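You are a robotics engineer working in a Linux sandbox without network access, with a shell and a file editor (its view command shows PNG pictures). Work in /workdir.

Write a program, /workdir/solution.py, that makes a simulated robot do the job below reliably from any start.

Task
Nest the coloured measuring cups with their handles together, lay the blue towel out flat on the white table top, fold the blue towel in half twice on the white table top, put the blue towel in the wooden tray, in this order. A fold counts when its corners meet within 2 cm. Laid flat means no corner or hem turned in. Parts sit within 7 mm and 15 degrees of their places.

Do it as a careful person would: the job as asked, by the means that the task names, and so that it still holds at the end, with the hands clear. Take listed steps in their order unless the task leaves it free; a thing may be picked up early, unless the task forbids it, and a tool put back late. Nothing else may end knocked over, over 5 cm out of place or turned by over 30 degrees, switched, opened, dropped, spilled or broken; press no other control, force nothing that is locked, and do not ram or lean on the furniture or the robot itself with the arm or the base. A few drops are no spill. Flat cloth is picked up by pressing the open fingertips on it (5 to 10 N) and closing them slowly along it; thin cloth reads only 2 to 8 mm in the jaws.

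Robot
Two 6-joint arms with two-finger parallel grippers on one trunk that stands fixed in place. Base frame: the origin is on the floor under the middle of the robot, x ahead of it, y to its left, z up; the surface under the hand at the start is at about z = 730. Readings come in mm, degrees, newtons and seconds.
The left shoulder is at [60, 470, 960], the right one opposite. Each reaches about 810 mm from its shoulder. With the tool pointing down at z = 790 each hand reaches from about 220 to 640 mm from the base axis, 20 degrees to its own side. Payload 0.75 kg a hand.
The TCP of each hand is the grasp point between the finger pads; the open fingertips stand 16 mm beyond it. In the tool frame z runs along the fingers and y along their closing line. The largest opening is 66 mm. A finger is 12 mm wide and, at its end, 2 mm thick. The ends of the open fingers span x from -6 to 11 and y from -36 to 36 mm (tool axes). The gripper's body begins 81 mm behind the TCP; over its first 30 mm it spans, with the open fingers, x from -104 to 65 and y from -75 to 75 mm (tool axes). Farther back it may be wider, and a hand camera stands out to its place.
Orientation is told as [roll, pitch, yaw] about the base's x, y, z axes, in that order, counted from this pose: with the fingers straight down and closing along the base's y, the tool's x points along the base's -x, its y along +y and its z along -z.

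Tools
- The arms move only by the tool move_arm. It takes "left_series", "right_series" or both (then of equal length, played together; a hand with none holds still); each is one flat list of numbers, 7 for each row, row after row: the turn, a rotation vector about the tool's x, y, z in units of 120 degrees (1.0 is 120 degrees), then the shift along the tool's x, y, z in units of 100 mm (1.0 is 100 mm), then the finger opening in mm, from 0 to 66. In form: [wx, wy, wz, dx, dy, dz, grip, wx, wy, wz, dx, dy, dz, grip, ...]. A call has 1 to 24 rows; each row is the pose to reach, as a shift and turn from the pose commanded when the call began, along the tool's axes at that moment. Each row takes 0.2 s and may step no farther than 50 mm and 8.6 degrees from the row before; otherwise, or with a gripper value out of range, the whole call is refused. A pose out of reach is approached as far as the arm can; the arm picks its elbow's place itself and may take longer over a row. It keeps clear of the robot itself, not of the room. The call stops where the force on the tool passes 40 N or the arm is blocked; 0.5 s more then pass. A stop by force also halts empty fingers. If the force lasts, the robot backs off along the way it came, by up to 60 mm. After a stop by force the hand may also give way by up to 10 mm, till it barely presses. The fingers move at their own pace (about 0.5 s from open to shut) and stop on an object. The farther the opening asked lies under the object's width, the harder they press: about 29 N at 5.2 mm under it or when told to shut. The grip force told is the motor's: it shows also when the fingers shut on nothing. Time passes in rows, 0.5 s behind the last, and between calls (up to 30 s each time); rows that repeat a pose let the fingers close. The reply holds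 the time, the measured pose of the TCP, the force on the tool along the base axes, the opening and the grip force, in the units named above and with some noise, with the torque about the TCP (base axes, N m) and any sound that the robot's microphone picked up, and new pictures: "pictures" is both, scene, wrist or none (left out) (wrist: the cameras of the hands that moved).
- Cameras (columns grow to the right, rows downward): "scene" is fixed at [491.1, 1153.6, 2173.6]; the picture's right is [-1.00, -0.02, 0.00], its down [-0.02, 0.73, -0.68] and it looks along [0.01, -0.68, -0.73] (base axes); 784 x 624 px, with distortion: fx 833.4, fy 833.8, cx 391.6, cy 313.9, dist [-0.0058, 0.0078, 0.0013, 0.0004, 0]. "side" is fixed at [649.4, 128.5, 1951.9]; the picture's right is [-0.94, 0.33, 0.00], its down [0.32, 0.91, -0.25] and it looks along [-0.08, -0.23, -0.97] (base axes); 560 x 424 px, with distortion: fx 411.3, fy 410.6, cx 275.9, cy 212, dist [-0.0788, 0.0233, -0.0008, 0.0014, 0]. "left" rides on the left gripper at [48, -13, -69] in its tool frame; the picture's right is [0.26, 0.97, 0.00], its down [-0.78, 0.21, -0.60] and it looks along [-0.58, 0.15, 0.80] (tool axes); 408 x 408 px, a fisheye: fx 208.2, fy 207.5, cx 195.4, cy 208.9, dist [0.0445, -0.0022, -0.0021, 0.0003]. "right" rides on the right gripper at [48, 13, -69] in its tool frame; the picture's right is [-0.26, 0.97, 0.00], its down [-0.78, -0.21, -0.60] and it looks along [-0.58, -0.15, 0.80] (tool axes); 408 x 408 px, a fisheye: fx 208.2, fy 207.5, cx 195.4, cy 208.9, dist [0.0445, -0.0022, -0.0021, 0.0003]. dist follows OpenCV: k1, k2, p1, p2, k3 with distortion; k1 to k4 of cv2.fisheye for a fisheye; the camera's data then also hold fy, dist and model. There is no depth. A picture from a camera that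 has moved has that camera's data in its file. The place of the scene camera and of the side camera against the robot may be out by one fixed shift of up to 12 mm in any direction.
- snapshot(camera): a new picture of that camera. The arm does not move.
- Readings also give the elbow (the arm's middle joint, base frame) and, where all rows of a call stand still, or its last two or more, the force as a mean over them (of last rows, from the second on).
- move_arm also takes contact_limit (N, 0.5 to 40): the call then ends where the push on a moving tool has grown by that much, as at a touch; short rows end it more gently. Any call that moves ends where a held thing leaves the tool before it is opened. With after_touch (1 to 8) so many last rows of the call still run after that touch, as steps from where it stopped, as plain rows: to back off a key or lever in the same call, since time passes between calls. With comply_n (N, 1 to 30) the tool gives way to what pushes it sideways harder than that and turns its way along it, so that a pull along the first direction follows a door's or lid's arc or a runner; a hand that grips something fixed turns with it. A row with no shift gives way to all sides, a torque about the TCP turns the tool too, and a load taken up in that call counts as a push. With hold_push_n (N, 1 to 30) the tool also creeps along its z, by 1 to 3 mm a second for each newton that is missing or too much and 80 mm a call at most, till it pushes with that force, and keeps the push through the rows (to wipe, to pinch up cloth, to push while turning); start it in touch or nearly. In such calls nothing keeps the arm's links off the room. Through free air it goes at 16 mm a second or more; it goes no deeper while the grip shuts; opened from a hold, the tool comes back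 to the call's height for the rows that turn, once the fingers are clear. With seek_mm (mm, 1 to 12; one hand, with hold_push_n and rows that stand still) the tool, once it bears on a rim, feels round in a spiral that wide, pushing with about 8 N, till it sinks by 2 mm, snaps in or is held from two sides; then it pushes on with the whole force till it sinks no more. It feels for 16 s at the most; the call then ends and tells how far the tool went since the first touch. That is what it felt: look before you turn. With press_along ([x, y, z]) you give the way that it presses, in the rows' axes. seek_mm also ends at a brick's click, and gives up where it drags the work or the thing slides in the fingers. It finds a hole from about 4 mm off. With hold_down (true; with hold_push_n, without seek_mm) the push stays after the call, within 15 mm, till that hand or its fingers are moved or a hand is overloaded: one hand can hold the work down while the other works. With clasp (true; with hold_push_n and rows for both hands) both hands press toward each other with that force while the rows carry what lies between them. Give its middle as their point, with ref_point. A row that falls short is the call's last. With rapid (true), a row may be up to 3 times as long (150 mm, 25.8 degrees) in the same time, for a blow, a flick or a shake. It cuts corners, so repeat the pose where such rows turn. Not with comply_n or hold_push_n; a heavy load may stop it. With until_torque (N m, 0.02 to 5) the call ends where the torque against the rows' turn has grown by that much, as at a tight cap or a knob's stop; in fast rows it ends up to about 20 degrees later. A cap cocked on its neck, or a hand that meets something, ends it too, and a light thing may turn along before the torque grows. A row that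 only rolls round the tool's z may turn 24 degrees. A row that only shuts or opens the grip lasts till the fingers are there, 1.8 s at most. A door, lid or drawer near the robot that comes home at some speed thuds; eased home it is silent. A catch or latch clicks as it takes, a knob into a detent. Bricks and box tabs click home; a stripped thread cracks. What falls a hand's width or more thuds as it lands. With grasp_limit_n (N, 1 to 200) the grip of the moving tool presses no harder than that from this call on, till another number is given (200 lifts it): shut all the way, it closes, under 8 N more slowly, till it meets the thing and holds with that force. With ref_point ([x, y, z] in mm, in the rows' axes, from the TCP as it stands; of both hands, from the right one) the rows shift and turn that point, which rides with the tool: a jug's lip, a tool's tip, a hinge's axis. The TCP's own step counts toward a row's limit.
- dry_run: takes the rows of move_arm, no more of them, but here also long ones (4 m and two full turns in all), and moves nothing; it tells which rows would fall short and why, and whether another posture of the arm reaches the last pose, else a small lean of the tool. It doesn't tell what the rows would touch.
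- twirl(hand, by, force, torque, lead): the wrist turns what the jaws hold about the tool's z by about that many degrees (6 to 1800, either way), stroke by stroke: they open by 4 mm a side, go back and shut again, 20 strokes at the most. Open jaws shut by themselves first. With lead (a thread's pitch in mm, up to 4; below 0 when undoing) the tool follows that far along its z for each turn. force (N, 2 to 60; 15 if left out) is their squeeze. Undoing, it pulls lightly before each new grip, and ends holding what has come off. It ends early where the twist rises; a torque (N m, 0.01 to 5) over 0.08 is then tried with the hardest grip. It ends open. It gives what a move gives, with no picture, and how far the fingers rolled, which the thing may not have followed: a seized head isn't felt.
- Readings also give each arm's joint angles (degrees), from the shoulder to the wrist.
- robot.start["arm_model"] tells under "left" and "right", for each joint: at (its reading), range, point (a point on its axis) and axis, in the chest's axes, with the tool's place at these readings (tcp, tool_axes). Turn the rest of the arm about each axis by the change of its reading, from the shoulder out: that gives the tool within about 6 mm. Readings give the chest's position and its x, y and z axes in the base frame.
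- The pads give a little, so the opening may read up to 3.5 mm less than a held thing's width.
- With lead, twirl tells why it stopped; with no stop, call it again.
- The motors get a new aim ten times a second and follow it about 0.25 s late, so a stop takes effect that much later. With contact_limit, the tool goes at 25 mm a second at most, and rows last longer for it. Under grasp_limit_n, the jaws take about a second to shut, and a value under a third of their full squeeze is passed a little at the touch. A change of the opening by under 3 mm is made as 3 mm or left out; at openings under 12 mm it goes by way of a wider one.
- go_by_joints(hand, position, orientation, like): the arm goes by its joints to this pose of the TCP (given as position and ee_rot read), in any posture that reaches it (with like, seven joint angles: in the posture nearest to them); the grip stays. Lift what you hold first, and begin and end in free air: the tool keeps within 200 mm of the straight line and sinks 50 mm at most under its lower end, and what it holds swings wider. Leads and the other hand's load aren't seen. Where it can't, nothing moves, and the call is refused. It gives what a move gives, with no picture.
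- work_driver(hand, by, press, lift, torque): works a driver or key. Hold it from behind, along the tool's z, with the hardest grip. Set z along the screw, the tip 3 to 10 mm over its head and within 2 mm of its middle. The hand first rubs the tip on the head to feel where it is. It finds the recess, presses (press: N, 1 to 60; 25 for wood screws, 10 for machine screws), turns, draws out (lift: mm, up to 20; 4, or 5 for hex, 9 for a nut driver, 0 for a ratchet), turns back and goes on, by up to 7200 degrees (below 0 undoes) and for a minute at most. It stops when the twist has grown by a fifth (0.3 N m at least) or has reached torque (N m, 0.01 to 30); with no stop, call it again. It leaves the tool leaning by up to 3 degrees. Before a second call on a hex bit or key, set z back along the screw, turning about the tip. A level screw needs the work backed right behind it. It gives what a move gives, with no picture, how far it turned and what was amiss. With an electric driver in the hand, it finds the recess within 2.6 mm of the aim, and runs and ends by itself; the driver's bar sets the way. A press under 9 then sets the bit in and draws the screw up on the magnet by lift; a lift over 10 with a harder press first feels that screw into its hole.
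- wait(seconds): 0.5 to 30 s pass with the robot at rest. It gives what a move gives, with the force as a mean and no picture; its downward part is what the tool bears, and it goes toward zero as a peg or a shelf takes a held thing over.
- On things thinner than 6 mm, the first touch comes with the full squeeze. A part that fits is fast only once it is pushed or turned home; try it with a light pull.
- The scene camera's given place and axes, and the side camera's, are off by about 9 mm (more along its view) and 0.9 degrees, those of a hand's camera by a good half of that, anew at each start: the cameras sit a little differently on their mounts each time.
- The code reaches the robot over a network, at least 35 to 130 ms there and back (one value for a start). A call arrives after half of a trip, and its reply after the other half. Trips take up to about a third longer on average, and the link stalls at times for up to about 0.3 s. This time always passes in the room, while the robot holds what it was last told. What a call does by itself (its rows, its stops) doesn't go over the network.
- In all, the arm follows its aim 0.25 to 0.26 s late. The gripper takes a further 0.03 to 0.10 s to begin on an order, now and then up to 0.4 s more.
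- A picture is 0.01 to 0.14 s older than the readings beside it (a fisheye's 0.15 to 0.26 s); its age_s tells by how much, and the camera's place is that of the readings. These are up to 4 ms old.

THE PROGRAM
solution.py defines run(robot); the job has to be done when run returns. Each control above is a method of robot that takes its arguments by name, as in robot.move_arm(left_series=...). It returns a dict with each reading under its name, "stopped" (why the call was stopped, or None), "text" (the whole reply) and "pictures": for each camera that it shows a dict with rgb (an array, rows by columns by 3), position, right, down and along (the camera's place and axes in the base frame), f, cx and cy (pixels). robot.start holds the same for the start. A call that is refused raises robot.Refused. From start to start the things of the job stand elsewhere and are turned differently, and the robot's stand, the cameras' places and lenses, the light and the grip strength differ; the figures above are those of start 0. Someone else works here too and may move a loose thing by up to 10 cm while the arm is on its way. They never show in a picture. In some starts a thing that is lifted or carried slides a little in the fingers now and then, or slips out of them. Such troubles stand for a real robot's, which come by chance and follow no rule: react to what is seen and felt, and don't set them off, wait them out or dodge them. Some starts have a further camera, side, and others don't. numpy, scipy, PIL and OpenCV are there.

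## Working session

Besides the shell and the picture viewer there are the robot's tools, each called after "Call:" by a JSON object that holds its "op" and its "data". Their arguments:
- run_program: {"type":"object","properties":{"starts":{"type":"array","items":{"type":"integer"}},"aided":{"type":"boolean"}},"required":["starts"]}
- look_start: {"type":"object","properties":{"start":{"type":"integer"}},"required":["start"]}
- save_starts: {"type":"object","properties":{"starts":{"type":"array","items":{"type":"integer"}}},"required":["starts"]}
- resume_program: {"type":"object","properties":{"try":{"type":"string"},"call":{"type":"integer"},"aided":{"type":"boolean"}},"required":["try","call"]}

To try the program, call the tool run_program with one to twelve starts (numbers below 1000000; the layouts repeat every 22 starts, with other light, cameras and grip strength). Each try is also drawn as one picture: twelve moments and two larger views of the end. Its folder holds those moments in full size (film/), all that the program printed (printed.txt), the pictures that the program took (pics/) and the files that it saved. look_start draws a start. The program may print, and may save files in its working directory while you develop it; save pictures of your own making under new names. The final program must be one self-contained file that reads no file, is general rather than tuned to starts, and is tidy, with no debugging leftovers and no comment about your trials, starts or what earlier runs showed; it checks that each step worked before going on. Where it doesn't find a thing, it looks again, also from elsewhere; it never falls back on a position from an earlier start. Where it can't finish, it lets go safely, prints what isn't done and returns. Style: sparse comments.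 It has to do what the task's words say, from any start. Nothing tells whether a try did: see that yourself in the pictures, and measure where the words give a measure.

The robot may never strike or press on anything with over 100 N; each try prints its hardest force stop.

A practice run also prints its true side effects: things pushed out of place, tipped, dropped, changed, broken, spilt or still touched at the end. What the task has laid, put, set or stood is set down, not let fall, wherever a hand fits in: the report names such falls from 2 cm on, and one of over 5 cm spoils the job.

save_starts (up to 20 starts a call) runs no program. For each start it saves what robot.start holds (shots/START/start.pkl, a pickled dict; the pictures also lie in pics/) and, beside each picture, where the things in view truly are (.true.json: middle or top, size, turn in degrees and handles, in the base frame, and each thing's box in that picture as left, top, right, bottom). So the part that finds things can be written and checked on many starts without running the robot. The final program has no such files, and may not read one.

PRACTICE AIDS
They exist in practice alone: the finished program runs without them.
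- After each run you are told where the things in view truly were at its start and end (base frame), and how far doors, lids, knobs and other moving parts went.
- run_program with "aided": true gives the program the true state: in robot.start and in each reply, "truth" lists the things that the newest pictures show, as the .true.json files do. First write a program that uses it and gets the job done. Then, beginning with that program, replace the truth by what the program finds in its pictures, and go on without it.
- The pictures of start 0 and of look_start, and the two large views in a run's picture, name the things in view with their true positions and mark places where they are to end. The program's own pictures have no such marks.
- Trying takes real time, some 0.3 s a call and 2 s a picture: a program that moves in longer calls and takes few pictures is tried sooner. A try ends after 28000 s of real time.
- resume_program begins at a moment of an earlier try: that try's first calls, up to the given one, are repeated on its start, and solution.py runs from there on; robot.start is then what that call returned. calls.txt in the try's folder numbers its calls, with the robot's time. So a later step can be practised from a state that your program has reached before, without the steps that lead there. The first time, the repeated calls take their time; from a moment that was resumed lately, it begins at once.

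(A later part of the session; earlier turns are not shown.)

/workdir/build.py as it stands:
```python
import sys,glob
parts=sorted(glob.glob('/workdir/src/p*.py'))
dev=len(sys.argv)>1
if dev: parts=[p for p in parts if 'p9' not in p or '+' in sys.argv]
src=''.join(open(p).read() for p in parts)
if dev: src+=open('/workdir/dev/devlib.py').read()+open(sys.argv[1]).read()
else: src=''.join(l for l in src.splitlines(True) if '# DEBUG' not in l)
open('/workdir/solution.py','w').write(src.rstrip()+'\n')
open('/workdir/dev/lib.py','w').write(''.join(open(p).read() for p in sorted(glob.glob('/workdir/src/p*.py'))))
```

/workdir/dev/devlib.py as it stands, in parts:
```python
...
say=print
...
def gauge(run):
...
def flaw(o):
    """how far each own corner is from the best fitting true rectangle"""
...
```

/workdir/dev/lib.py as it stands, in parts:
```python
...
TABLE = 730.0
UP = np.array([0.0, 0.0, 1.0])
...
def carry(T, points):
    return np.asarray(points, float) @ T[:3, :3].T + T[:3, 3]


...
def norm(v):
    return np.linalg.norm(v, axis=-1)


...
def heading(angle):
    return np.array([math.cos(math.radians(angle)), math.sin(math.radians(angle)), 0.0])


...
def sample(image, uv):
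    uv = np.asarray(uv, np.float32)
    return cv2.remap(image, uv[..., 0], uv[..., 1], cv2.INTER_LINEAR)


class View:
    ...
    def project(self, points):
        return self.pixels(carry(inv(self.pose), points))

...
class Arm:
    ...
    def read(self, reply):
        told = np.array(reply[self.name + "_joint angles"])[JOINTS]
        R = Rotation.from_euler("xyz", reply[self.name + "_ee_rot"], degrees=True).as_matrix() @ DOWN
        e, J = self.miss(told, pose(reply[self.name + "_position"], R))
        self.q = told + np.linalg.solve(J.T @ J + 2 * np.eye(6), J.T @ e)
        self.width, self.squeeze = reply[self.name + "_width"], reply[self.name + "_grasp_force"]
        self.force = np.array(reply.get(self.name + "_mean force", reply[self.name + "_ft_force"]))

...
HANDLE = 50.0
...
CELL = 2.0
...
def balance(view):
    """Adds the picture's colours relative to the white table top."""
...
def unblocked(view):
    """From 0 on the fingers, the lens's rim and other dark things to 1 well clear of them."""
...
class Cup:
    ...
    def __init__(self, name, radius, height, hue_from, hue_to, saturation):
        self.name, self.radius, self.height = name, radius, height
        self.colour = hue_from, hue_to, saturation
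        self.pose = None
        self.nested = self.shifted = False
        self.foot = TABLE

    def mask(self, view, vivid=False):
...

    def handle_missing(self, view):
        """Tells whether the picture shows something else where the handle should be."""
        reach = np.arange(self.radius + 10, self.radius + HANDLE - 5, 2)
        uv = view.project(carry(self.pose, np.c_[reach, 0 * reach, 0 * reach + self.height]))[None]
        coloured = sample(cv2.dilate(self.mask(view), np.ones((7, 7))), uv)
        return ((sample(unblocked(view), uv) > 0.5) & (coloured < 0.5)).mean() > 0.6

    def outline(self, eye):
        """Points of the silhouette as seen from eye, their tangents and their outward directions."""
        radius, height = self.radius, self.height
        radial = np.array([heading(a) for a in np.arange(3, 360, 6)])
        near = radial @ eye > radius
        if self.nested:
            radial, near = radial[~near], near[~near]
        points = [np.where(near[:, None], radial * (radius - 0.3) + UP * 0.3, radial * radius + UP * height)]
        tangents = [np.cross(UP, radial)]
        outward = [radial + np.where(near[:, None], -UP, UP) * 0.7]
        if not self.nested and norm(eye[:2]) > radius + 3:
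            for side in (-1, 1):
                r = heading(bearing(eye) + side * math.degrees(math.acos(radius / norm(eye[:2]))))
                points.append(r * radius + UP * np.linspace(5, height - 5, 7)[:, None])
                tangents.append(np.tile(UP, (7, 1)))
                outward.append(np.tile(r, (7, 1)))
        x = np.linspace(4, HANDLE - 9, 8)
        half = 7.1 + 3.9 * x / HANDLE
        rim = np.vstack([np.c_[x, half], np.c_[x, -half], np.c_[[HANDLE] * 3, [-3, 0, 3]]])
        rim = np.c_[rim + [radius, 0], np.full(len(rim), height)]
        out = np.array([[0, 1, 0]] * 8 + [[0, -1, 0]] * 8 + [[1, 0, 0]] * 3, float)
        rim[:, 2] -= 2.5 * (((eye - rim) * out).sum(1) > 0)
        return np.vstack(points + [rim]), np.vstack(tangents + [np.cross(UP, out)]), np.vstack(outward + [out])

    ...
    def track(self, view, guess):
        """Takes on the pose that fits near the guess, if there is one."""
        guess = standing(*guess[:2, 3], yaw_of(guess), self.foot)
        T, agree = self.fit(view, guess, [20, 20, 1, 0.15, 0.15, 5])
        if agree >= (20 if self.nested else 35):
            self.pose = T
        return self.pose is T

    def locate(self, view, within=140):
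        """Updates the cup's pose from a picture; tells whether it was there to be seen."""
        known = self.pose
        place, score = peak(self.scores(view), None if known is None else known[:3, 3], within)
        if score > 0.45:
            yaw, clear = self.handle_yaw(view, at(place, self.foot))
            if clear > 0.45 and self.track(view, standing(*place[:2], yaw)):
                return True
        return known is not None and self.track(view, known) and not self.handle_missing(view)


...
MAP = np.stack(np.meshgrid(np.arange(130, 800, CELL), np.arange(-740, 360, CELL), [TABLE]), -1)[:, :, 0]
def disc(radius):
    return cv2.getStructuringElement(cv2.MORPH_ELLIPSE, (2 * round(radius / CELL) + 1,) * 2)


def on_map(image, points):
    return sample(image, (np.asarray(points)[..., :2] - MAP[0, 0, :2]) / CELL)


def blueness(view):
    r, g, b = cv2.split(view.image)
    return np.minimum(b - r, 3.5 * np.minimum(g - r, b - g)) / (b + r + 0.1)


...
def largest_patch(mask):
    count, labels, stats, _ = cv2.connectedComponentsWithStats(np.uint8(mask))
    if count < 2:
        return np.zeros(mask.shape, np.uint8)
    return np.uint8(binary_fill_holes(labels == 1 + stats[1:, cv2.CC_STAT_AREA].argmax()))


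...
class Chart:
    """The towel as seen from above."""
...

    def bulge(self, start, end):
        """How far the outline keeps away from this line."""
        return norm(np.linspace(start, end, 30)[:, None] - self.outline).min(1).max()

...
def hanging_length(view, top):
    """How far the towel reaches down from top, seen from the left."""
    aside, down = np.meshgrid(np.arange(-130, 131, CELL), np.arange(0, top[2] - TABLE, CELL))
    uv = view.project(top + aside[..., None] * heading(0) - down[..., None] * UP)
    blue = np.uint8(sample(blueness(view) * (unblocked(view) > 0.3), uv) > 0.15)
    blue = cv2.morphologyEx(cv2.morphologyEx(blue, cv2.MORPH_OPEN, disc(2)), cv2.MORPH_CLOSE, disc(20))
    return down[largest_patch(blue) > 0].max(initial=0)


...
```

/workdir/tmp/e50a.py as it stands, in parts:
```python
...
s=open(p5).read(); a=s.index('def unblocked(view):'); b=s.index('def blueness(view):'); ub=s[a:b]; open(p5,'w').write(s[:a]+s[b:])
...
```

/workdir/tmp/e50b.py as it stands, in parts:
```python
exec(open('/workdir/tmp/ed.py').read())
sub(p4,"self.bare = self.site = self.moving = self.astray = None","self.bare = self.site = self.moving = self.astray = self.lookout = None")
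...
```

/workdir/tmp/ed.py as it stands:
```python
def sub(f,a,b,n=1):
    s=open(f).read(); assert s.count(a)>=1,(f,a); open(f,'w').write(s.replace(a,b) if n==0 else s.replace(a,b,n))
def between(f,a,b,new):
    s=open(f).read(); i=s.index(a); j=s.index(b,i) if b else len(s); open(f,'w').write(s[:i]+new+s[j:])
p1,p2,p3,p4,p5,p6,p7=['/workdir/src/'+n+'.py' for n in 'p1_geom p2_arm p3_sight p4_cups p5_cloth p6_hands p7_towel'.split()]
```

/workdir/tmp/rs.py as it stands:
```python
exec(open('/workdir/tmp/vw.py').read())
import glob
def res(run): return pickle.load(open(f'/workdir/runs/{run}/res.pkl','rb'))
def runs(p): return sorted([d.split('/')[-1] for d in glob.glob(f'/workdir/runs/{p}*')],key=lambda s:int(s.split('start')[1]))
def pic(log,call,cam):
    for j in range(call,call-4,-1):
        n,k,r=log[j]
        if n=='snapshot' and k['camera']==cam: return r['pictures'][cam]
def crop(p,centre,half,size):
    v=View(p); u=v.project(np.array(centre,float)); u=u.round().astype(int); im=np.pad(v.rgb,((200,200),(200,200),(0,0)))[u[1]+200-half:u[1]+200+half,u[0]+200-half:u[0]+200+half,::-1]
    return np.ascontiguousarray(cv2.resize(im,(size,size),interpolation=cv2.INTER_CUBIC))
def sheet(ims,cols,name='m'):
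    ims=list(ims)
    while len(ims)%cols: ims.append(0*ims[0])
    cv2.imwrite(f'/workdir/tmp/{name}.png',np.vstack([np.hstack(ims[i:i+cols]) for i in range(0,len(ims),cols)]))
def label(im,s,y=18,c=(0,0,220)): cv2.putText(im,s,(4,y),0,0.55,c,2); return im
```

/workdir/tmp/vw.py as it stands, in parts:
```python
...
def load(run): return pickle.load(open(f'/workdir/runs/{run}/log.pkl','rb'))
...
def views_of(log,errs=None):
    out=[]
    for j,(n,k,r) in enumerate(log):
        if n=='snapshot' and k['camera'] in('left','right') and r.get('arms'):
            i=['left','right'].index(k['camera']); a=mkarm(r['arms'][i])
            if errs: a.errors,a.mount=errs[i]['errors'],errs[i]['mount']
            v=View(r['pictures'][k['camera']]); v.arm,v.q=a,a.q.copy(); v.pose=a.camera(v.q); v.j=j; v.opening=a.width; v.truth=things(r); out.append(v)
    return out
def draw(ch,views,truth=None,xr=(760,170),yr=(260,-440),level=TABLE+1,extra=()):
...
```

View /workdir/tmp/m.png

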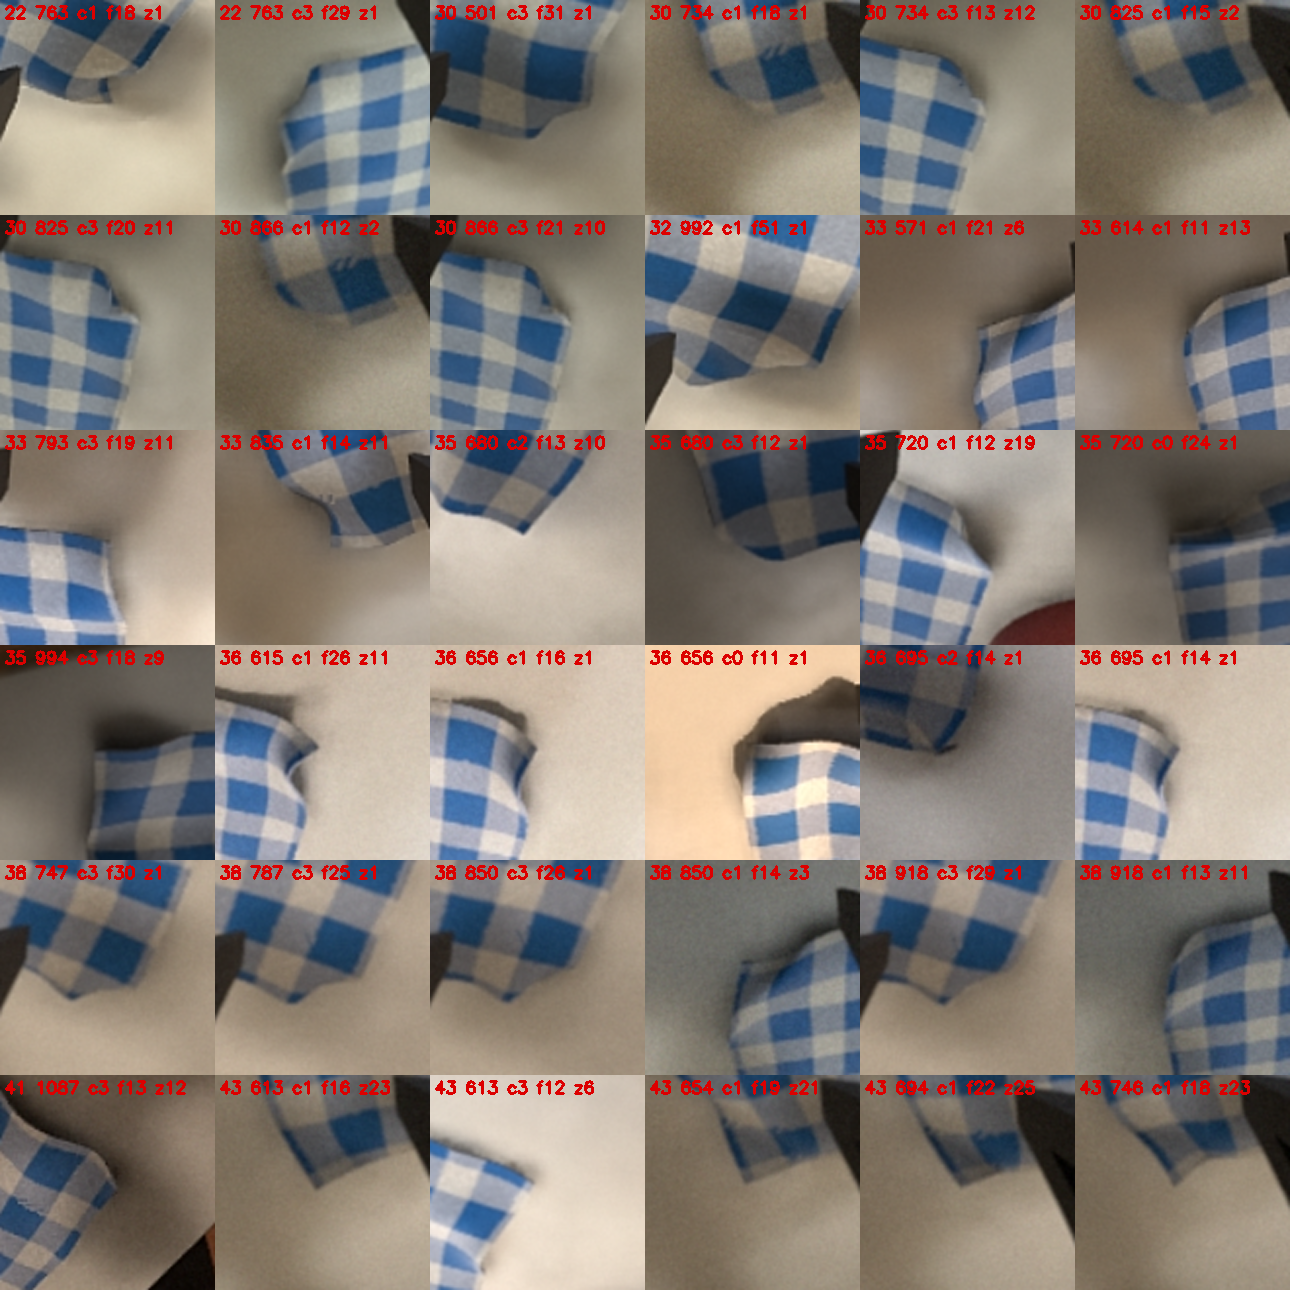

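```bash
cd /workdir && cat > tmp/a.py <<'E'
exec(open('/workdir/tmp/rs.py').read())
ims=[]
for r in runs('050'):
    try: R=res(r); s=[x for x in R if x['label']=='scan'][0]
    except: continue
    log=load(r); V=[balance(v) for v in views_of(log) if s['call']-14<v.j<=s['call']]; G=gauge(r)
    ch=Chart(V); im=draw(ch,V,carry(G,s['truth']['own_corners']),xr=(680,240),yr=(40,-460))
    ims.append(label(im,r[9:]+f" top {s['truth']['top_z']-730:.0f} "+str((np.array(s['truth']['own_corners'])[:,2]-730).round())))
sheet(ims[:9],3)
E
python3 tmp/a.py
```

```text
(no output)
```

View /workdir/tmp/m.png

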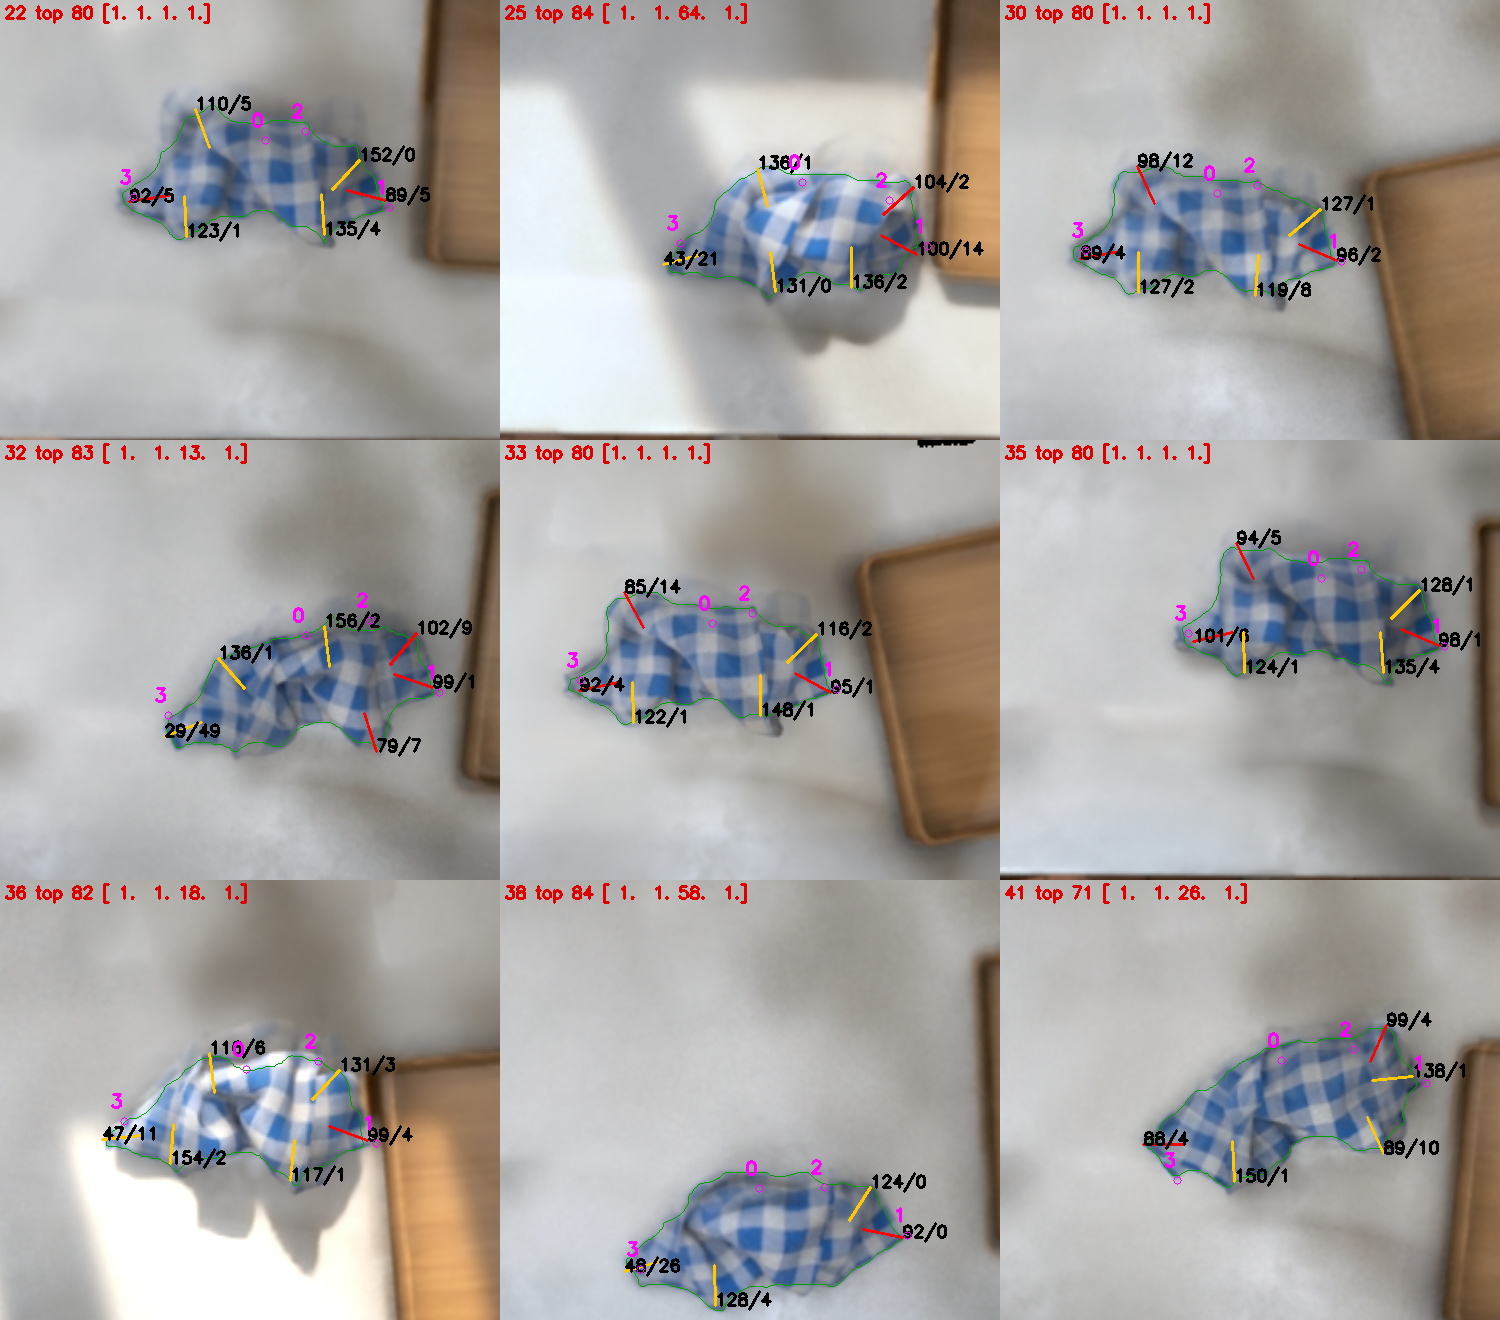

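```bash
cd /workdir && cat > tmp/hg.py <<'E'
exec(open('/workdir/tmp/rs.py').read())
from multiprocessing import Pool
def one(r):
    try: R=[x for x in res(r) if x['label']=='hang' and x['o']]
    except: return []
    log=load(r); V={v.j:v for v in views_of(log)}; out=[]
    for x in R:
        v=V[x['call']]; c=np.array(x['o']['own_corners']); out.append((r,x['call'],x['length'],x['tip'],c,v))
    return out
if __name__=='__main__':
    H=sum(Pool(2).map(one,runs('050')),[]); pickle.dump(H,open('/workdir/tmp/hang.pkl','wb'))
    e=np.array([(h[2],h[3][2]-h[4][:,2].min()) for h in H]); say(len(e),np.percentile(e[:,0]-e[:,1],[2,5,10,25,50,75,90,98]))
    bad=[h for h in H if h[2]-(h[3][2]-h[4][:,2].min())<-35]; say(len(bad))
    sheet([label(np.ascontiguousarray(h[5].rgb[...,::-1]),f"{h[0][9:]} {h[1]} {h[2]:.0f}/{h[3][2]-h[4][:,2].min():.0f}") for h in bad[::max(1,len(bad)//8)][:8]],4)
E
python3 tmp/hg.py
```

```text
144 [-186.3 -147.  -106.7  -55.7  -22.9   -8.3   -2.2    5.7]
56
```

View /workdir/tmp/m.png

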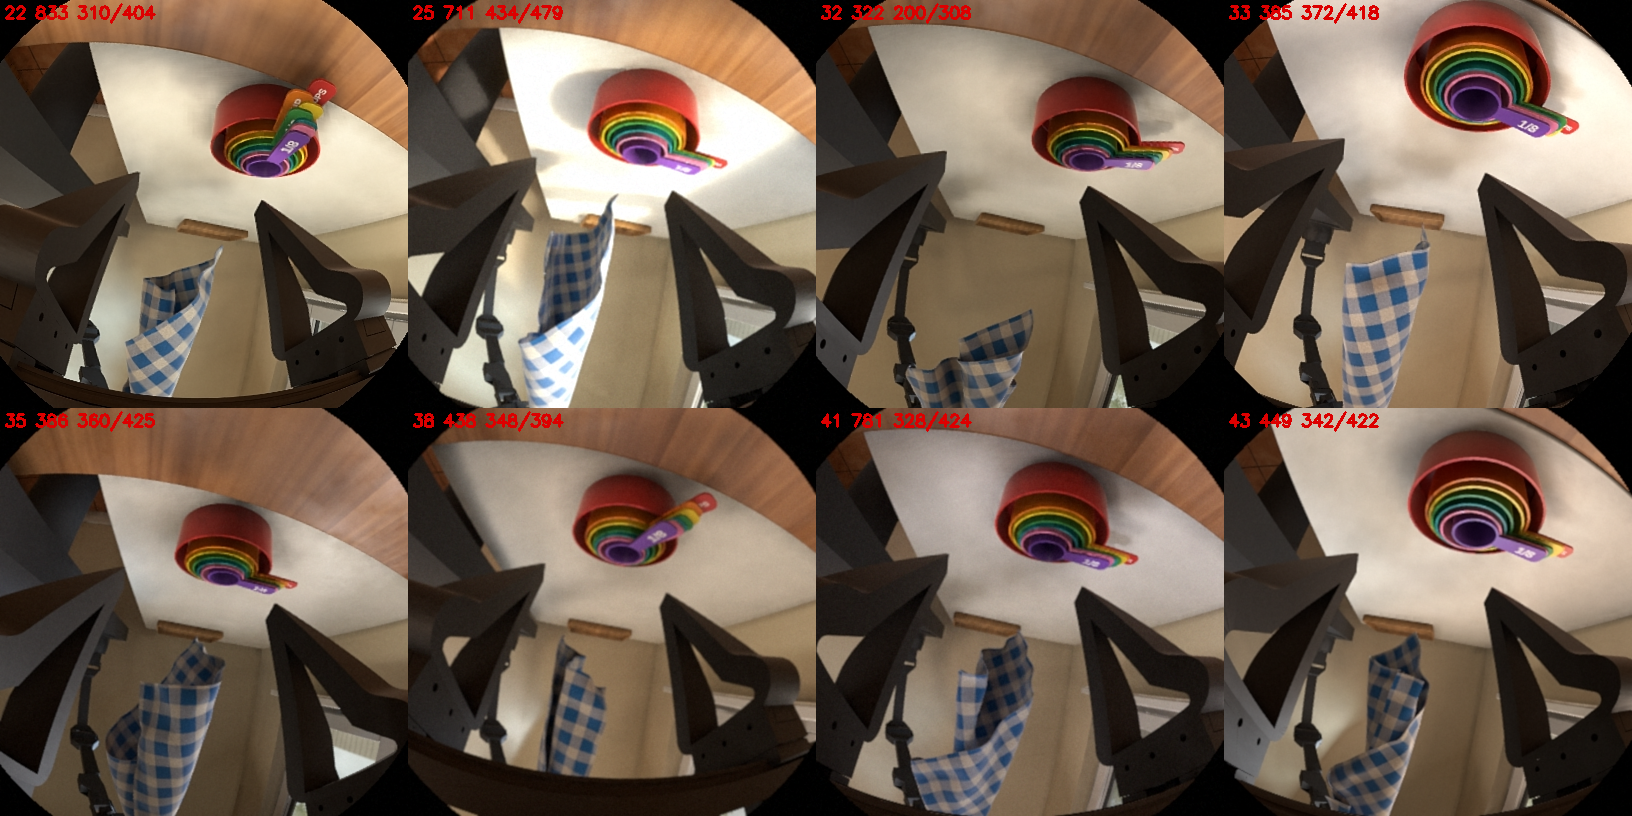

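```bash
cd /workdir && cat > tmp/a.py <<'E'
exec(open('/workdir/tmp/rs.py').read())
H=pickle.load(open('/workdir/tmp/hang.pkl','rb'))
for h in H: balance(h[5])
def hl(view,top,th,op,cl,f):
    aside, down = np.meshgrid(np.arange(-130, 131, CELL), np.arange(0, top[2] - TABLE, CELL))
    uv = view.project(top + aside[..., None] * heading(0) - down[..., None] * UP)
    blue = np.uint8(sample(f(view), uv) > th)
    if op: blue=cv2.morphologyEx(blue, cv2.MORPH_OPEN, disc(op))
    blue = cv2.morphologyEx(blue, cv2.MORPH_CLOSE, disc(cl))
    return down[largest_patch(blue) > 0].max(initial=0)
def b2(view):
    r,g,b=cv2.split(view.image); return (b-r)/(b+r+0.1)
T=np.array([h[3][2]-h[4][:,2].min() for h in H])
for name,f in (('blue',blueness),('b-r',b2)):
  for th in (0.04,0.07,0.1,0.15):
    for op,cl in ((2,20),(0,20)):
        e=np.array([hl(h[5],h[3],th,op,cl,f) for h in H])-T; say(name,th,op,cl,np.percentile(e,[0,2,5,10,25,50,75,90,98,100]).round())
E
python3 tmp/a.py
```

```text
blue 0.04 2 20 [-64. -53. -35. -25. -15.  -6.  -0.   6.  68. 129.]
blue 0.04 0 20 [-64. -43. -31. -20. -12.  -5.  -0.   6.  68. 129.]
blue 0.07 2 20 [-68. -56. -42. -28. -19.  -8.  -2.   3.  11.  19.]
blue 0.07 0 20 [-66. -55. -37. -24. -16.  -6.  -2.   3.  12.  19.]
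blue 0.1 2 20 [-73. -52. -42. -32. -23. -10.  -3.   2.  11.  48.]
blue 0.1 0 20 [-66. -52. -41. -28. -20.  -9.  -3.   2.  11.  48.]
blue 0.15 2 20 [-73. -59. -55. -44. -27. -14.  -6.  -0.   7.  46.]
blue 0.15 0 20 [-73. -54. -45. -36. -23. -12.  -4.   1.   9.  48.]
b-r 0.04 2 20 [-64. -42. -28. -21. -14.  -5.  -0.   6. 101. 178.]
b-r 0.04 0 20 [-53. -38. -27. -18. -11.  -5.  -0.   6. 101. 178.]
b-r 0.07 2 20 [-68. -55. -37. -27. -19.  -8.  -2.   3.  11.  19.]
b-r 0.07 0 20 [-66. -52. -36. -24. -16.  -6.  -2.   3.  12.  19.]
b-r 0.1 2 20 [-73. -50. -42. -32. -22.  -9.  -3.   3.  11.  50.]
b-r 0.1 0 20 [-66. -50. -33. -28. -20.  -8.  -2.   3.  11.  50.]
b-r 0.15 2 20 [-73. -59. -54. -44. -27. -14.  -6.  -0.   7.  46.]
b-r 0.15 0 20 [-73. -54. -45. -36. -23. -12.  -4.   1.   9.  48.]
```

```bash
cd /workdir && cp -r src src_050 && cat > tmp/e.py <<'E'
exec(open('/workdir/tmp/ed.py').read())
# cups: lenient handle check
between(p3,'    def handle_missing(self','    def outline(self','''    def handle_missing(self, view):
        """Tells whether the picture shows something else where the handle should be. Glare may have bleached it."""
        low, high, _ = self.colour
        tinted = ((view.hue - low + 8) % 360 < high - low + 16) & (view.saturation > 0.1) & ~view.dark
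        reach = np.arange(self.radius + 10, self.radius + HANDLE - 5, 2)
        uv = view.project(carry(self.pose, np.c_[reach, 0 * reach, 0 * reach + self.height]))[None]
        coloured = sample(cv2.dilate(cv2.medianBlur(np.uint8(tinted), 3), np.ones((7, 7))), uv)
        return ((sample(unblocked(view), uv) > 0.5) & (coloured < 0.5)).mean() > 0.6

''')
sub(p3,'''        return known is not None and self.track(view, known) and not self.handle_missing(view)
''','''        if known is None or not self.track(view, known):
            return False
        doubted = self.nested and self.doubts < 3 and self.handle_missing(view)
        self.doubts += doubted
        return not doubted
''')
sub(p3,"        self.foot = TABLE\n","        self.foot, self.doubts = TABLE, 0\n")
sub(p5,'''    blue = np.uint8(sample(blueness(view) * (unblocked(view) > 0.3), uv) > 0.15)
    blue = cv2.morphologyEx(cv2.morphologyEx(blue, cv2.MORPH_OPEN, disc(2)), cv2.MORPH_CLOSE, disc(20))
''','''    blue = cv2.morphologyEx(np.uint8(sample(blueness(view), uv) > 0.08), cv2.MORPH_CLOSE, disc(20))
''')
sub(p5,'''    def bulge(self''','''    def weave(self, point):
        """The bearing of the checks around this point, give or take right angles."""
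        slope = cv2.Sobel(self.shade, -1, 1, 0) + 1j * cv2.Sobel(self.shade, -1, 0, 1)
        weights = np.exp(-(norm(MAP - point) / 28) ** 2) * self.mask
        return math.degrees(np.angle((weights * slope**4 / (np.abs(slope) ** 2 + 1e-6)).sum())) / 4

    def bites(self, corner, opening):
        """The two pinches nearest to the corner that have both fingertips on the cloth and a ridge along the weave."""
        points = MAP[norm(MAP - corner.tip) < 90]
        cloth, found = cv2.erode(self.mask, disc(3)), []
        first = corner.inward + (self.weave(corner.tip + 32 * heading(corner.inward)) - corner.inward) % 90
        for yaw in (first, first - 90):
            pads = np.array([s * heading(yaw) + t * opening / 2 * heading(yaw + 90) for s in (-8, 8) for t in (-1, 1)])
            costs = norm(points - corner.tip) + 100 * (1 - on_map(cloth, points[:, None] + pads)).sum(1)
            found.append((costs.min(), points[costs.argmin()], yaw))
        return [(point, yaw) for _, point, yaw in sorted(found, key=lambda option: option[0])]

    def bulge(self''')
E
python3 tmp/e.py && python3 build.py dev/e1.py && cat > tmp/a.py <<'E'
exec(open('/workdir/tmp/rs.py').read())
ims=[]
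def show(ch,V,corners,name,tr):
    for c in corners:
        xr=(int(c.tip[0])+110,int(c.tip[0])-110); yr=(int(c.tip[1])+110,int(c.tip[1])-110)
        im=draw(ch,V,tr,xr=xr,yr=yr); px=lambda p:(int(round(yr[0]-p[1])),int(round(xr[0]-p[0])))
        for (p,yaw),col in zip(ch.bites(c,50),((0,0,255),(0,255,255))):
            for t in (-1,1): cv2.line(im,px(p+t*25*heading(yaw+90)-8*heading(yaw)),px(p+t*25*heading(yaw+90)+8*heading(yaw)),col,2)
        ims.append(label(im,name))
for r in runs('050'):
    try: R=res(r); s=[x for x in R if x['label']=='scan'][0]
    except: continue
    log=load(r); VV=views_of(log); G=gauge(r)
    V=[balance(v) for v in VV if s['call']-14<v.j<=s['call']]; ch=Chart(V)
    show(ch,V,[min(ch.corners,key=lambda c:c.tip[1]-20*c.square)],r[9:]+' first',carry(G,s['truth']['own_corners']))
    for x in [x for x in R if x['label']=='end' and x['o']][:2]:
        V=[balance(v) for v in VV if v.j<=x['call']][-2:]; ch=Chart(V)
        show(ch,V,[max(ch.corners,key=lambda c:c.tip[1])],r[9:]+' end',carry(G,x['o']['own_corners']))
sheet(ims[:30],6)
E
python3 tmp/a.py
```

```text
(no output)
```

View /workdir/tmp/m.png

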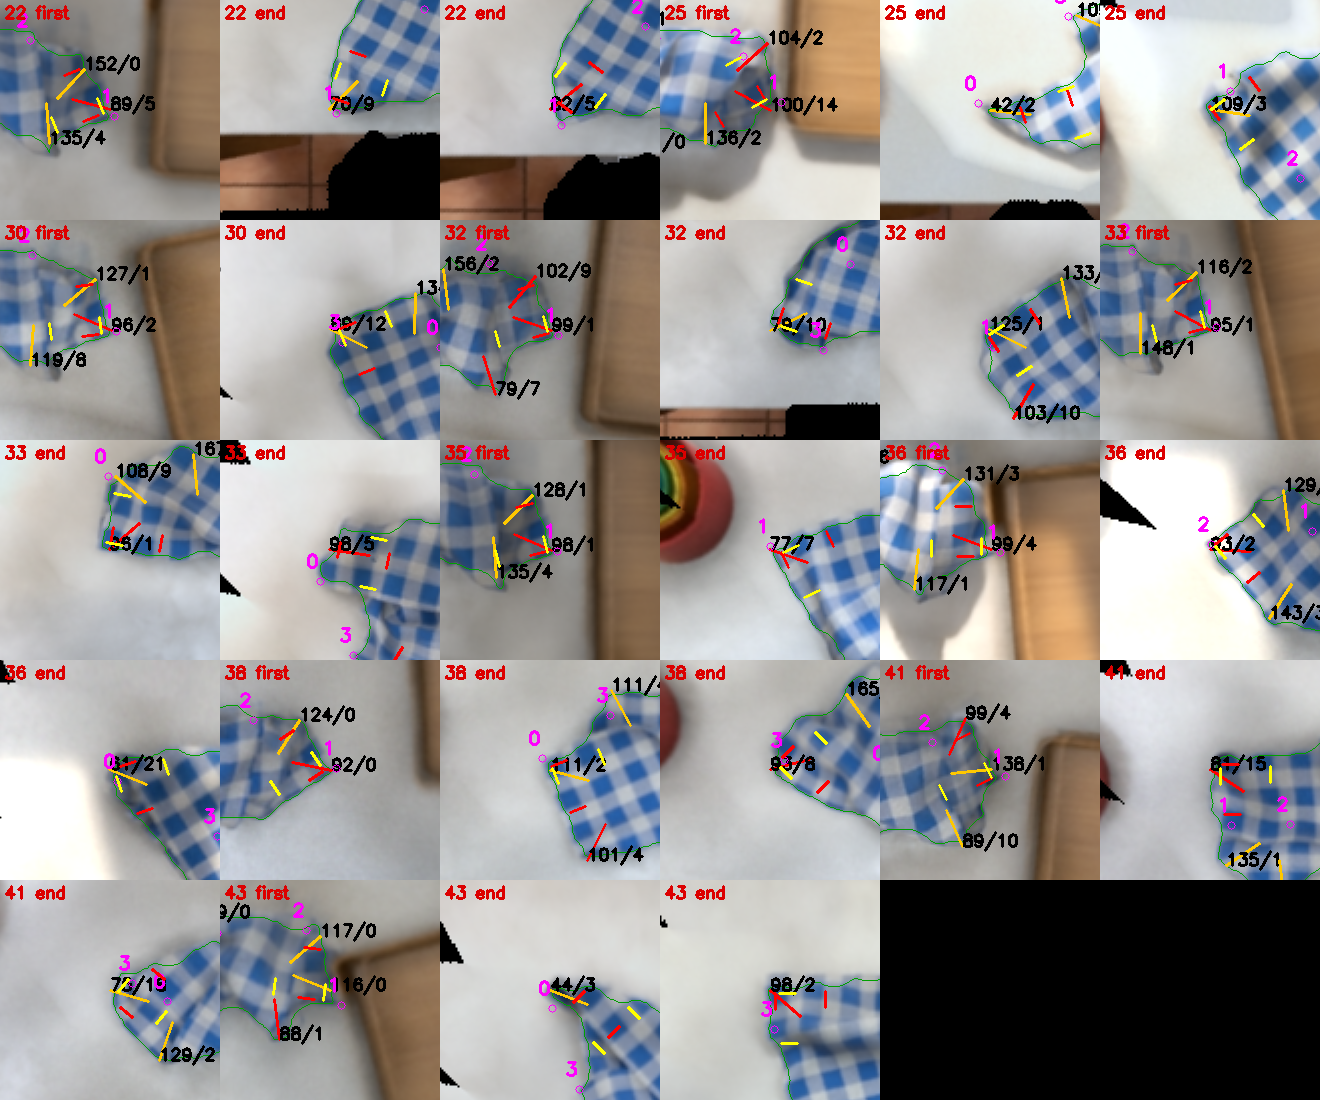

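```bash
cd /workdir && cat > tmp/a.py <<'E'
exec(open('/workdir/tmp/rs.py').read())
rows=[]
for r in runs('050'):
    try: R=res(r)
    except: continue
    C={x['call']:x for x in R if x['label']=='closeups'}
    for x in R:
        if x['label']=='scan' and x['truth'] and x['state']==0 and x['flaws'] and x['truth']['lies_open']>0.9:
            f=flaw(x['truth']); c=next((C[k] for k in C if 0<k-x['call']<30),None)
            if f.max()<30: rows.append((f.max(),r[9:],x['call'],x['truth']['lies_open'],round(x['truth']['top_z']-730),round(x['share'],2),np.round(x['flaws']),c and np.round(c['flaws'])))
for r in sorted(rows,key=lambda r:r[0]): say(*r)
E
python3 tmp/a.py
```

```text
3 36 723 0.99 11 0.97 [7. 5.] [11.  7.]
3 36 790 1.0 11 0.98 [10.  4.] [9. 4.]
5 35 628 0.99 10 0.98 [10.  3.] [9. 2.]
7 30 682 0.99 12 0.97 [ 7. 10.] [ 9. 11.]
7 35 748 1.0 18 0.98 [15.  7.] [24. 12.]
11 25 1016 0.96 16 0.95 [19.  9.] None
11 33 602 1.0 13 0.98 [12. 14.] [12.  6.]
13 35 668 0.99 15 0.97 [9. 8.] [18. 12.]
13 41 1075 0.98 13 0.97 [9. 3.] [5. 6.]
14 33 823 0.99 18 0.97 [11. 12.] [12. 12.]
14 36 683 0.98 16 0.95 [13.  7.] [13.  9.]
15 30 926 0.98 15 0.99 [11. 14.] None
16 36 644 0.98 17 0.96 [12. 10.] [14.  7.]
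16 43 601 0.98 23 0.96 [7. 3.] [10.  2.]
16 43 846 1.0 26 0.99 [12. 12.] None
17 43 803 0.98 23 0.97 [13.  7.] [11.  8.]
18 30 722 0.97 14 0.97 [ 9. 12.] [12. 11.]
18 35 982 0.95 20 0.94 [13.  3.] [11.  1.]
18 43 734 0.99 23 0.97 [8. 6.] [7. 6.]
19 33 781 0.97 14 0.95 [10.  4.] [16.  5.]
19 43 642 0.98 21 0.97 [13.  3.] [12.  5.]
20 30 813 1.0 15 0.98 [ 9. 10.] [11. 14.]
20 35 795 0.98 19 0.97 [20.  3.] None
20 35 824 0.99 13 0.98 [23.  9.] None
21 30 854 1.0 14 0.98 [11. 13.] [10. 12.]
21 33 559 0.97 16 0.95 [12. 14.] [20.  8.]
22 30 549 0.97 19 0.95 [20. 14.] None
22 43 682 0.99 25 0.97 [10. 10.] [7. 8.]
24 30 894 0.99 16 0.97 [14. 12.] None
24 35 708 0.99 19 0.98 [13.  6.] [21. 10.]
25 30 973 0.97 18 0.96 [18. 11.] None
25 38 775 1.0 6 0.99 [10. 10.] [9. 8.]
26 36 603 0.96 17 0.94 [15. 12.] [17.  6.]
26 38 838 0.99 13 0.97 [ 9. 11.] [15.  7.]
26 43 880 0.98 25 0.97 [11. 13.] None
28 30 757 0.99 14 0.97 [12. 12.] None
28 36 761 0.93 22 0.9 [34.  3.] None
29 22 671 0.97 14 0.95 [28. 15.] None
29 22 751 0.98 13 0.97 [11.  9.] [ 9. 10.]
29 36 575 0.97 18 0.95 [19.  8.] None
29 38 906 0.98 14 0.97 [10. 11.] [16. 20.]
```

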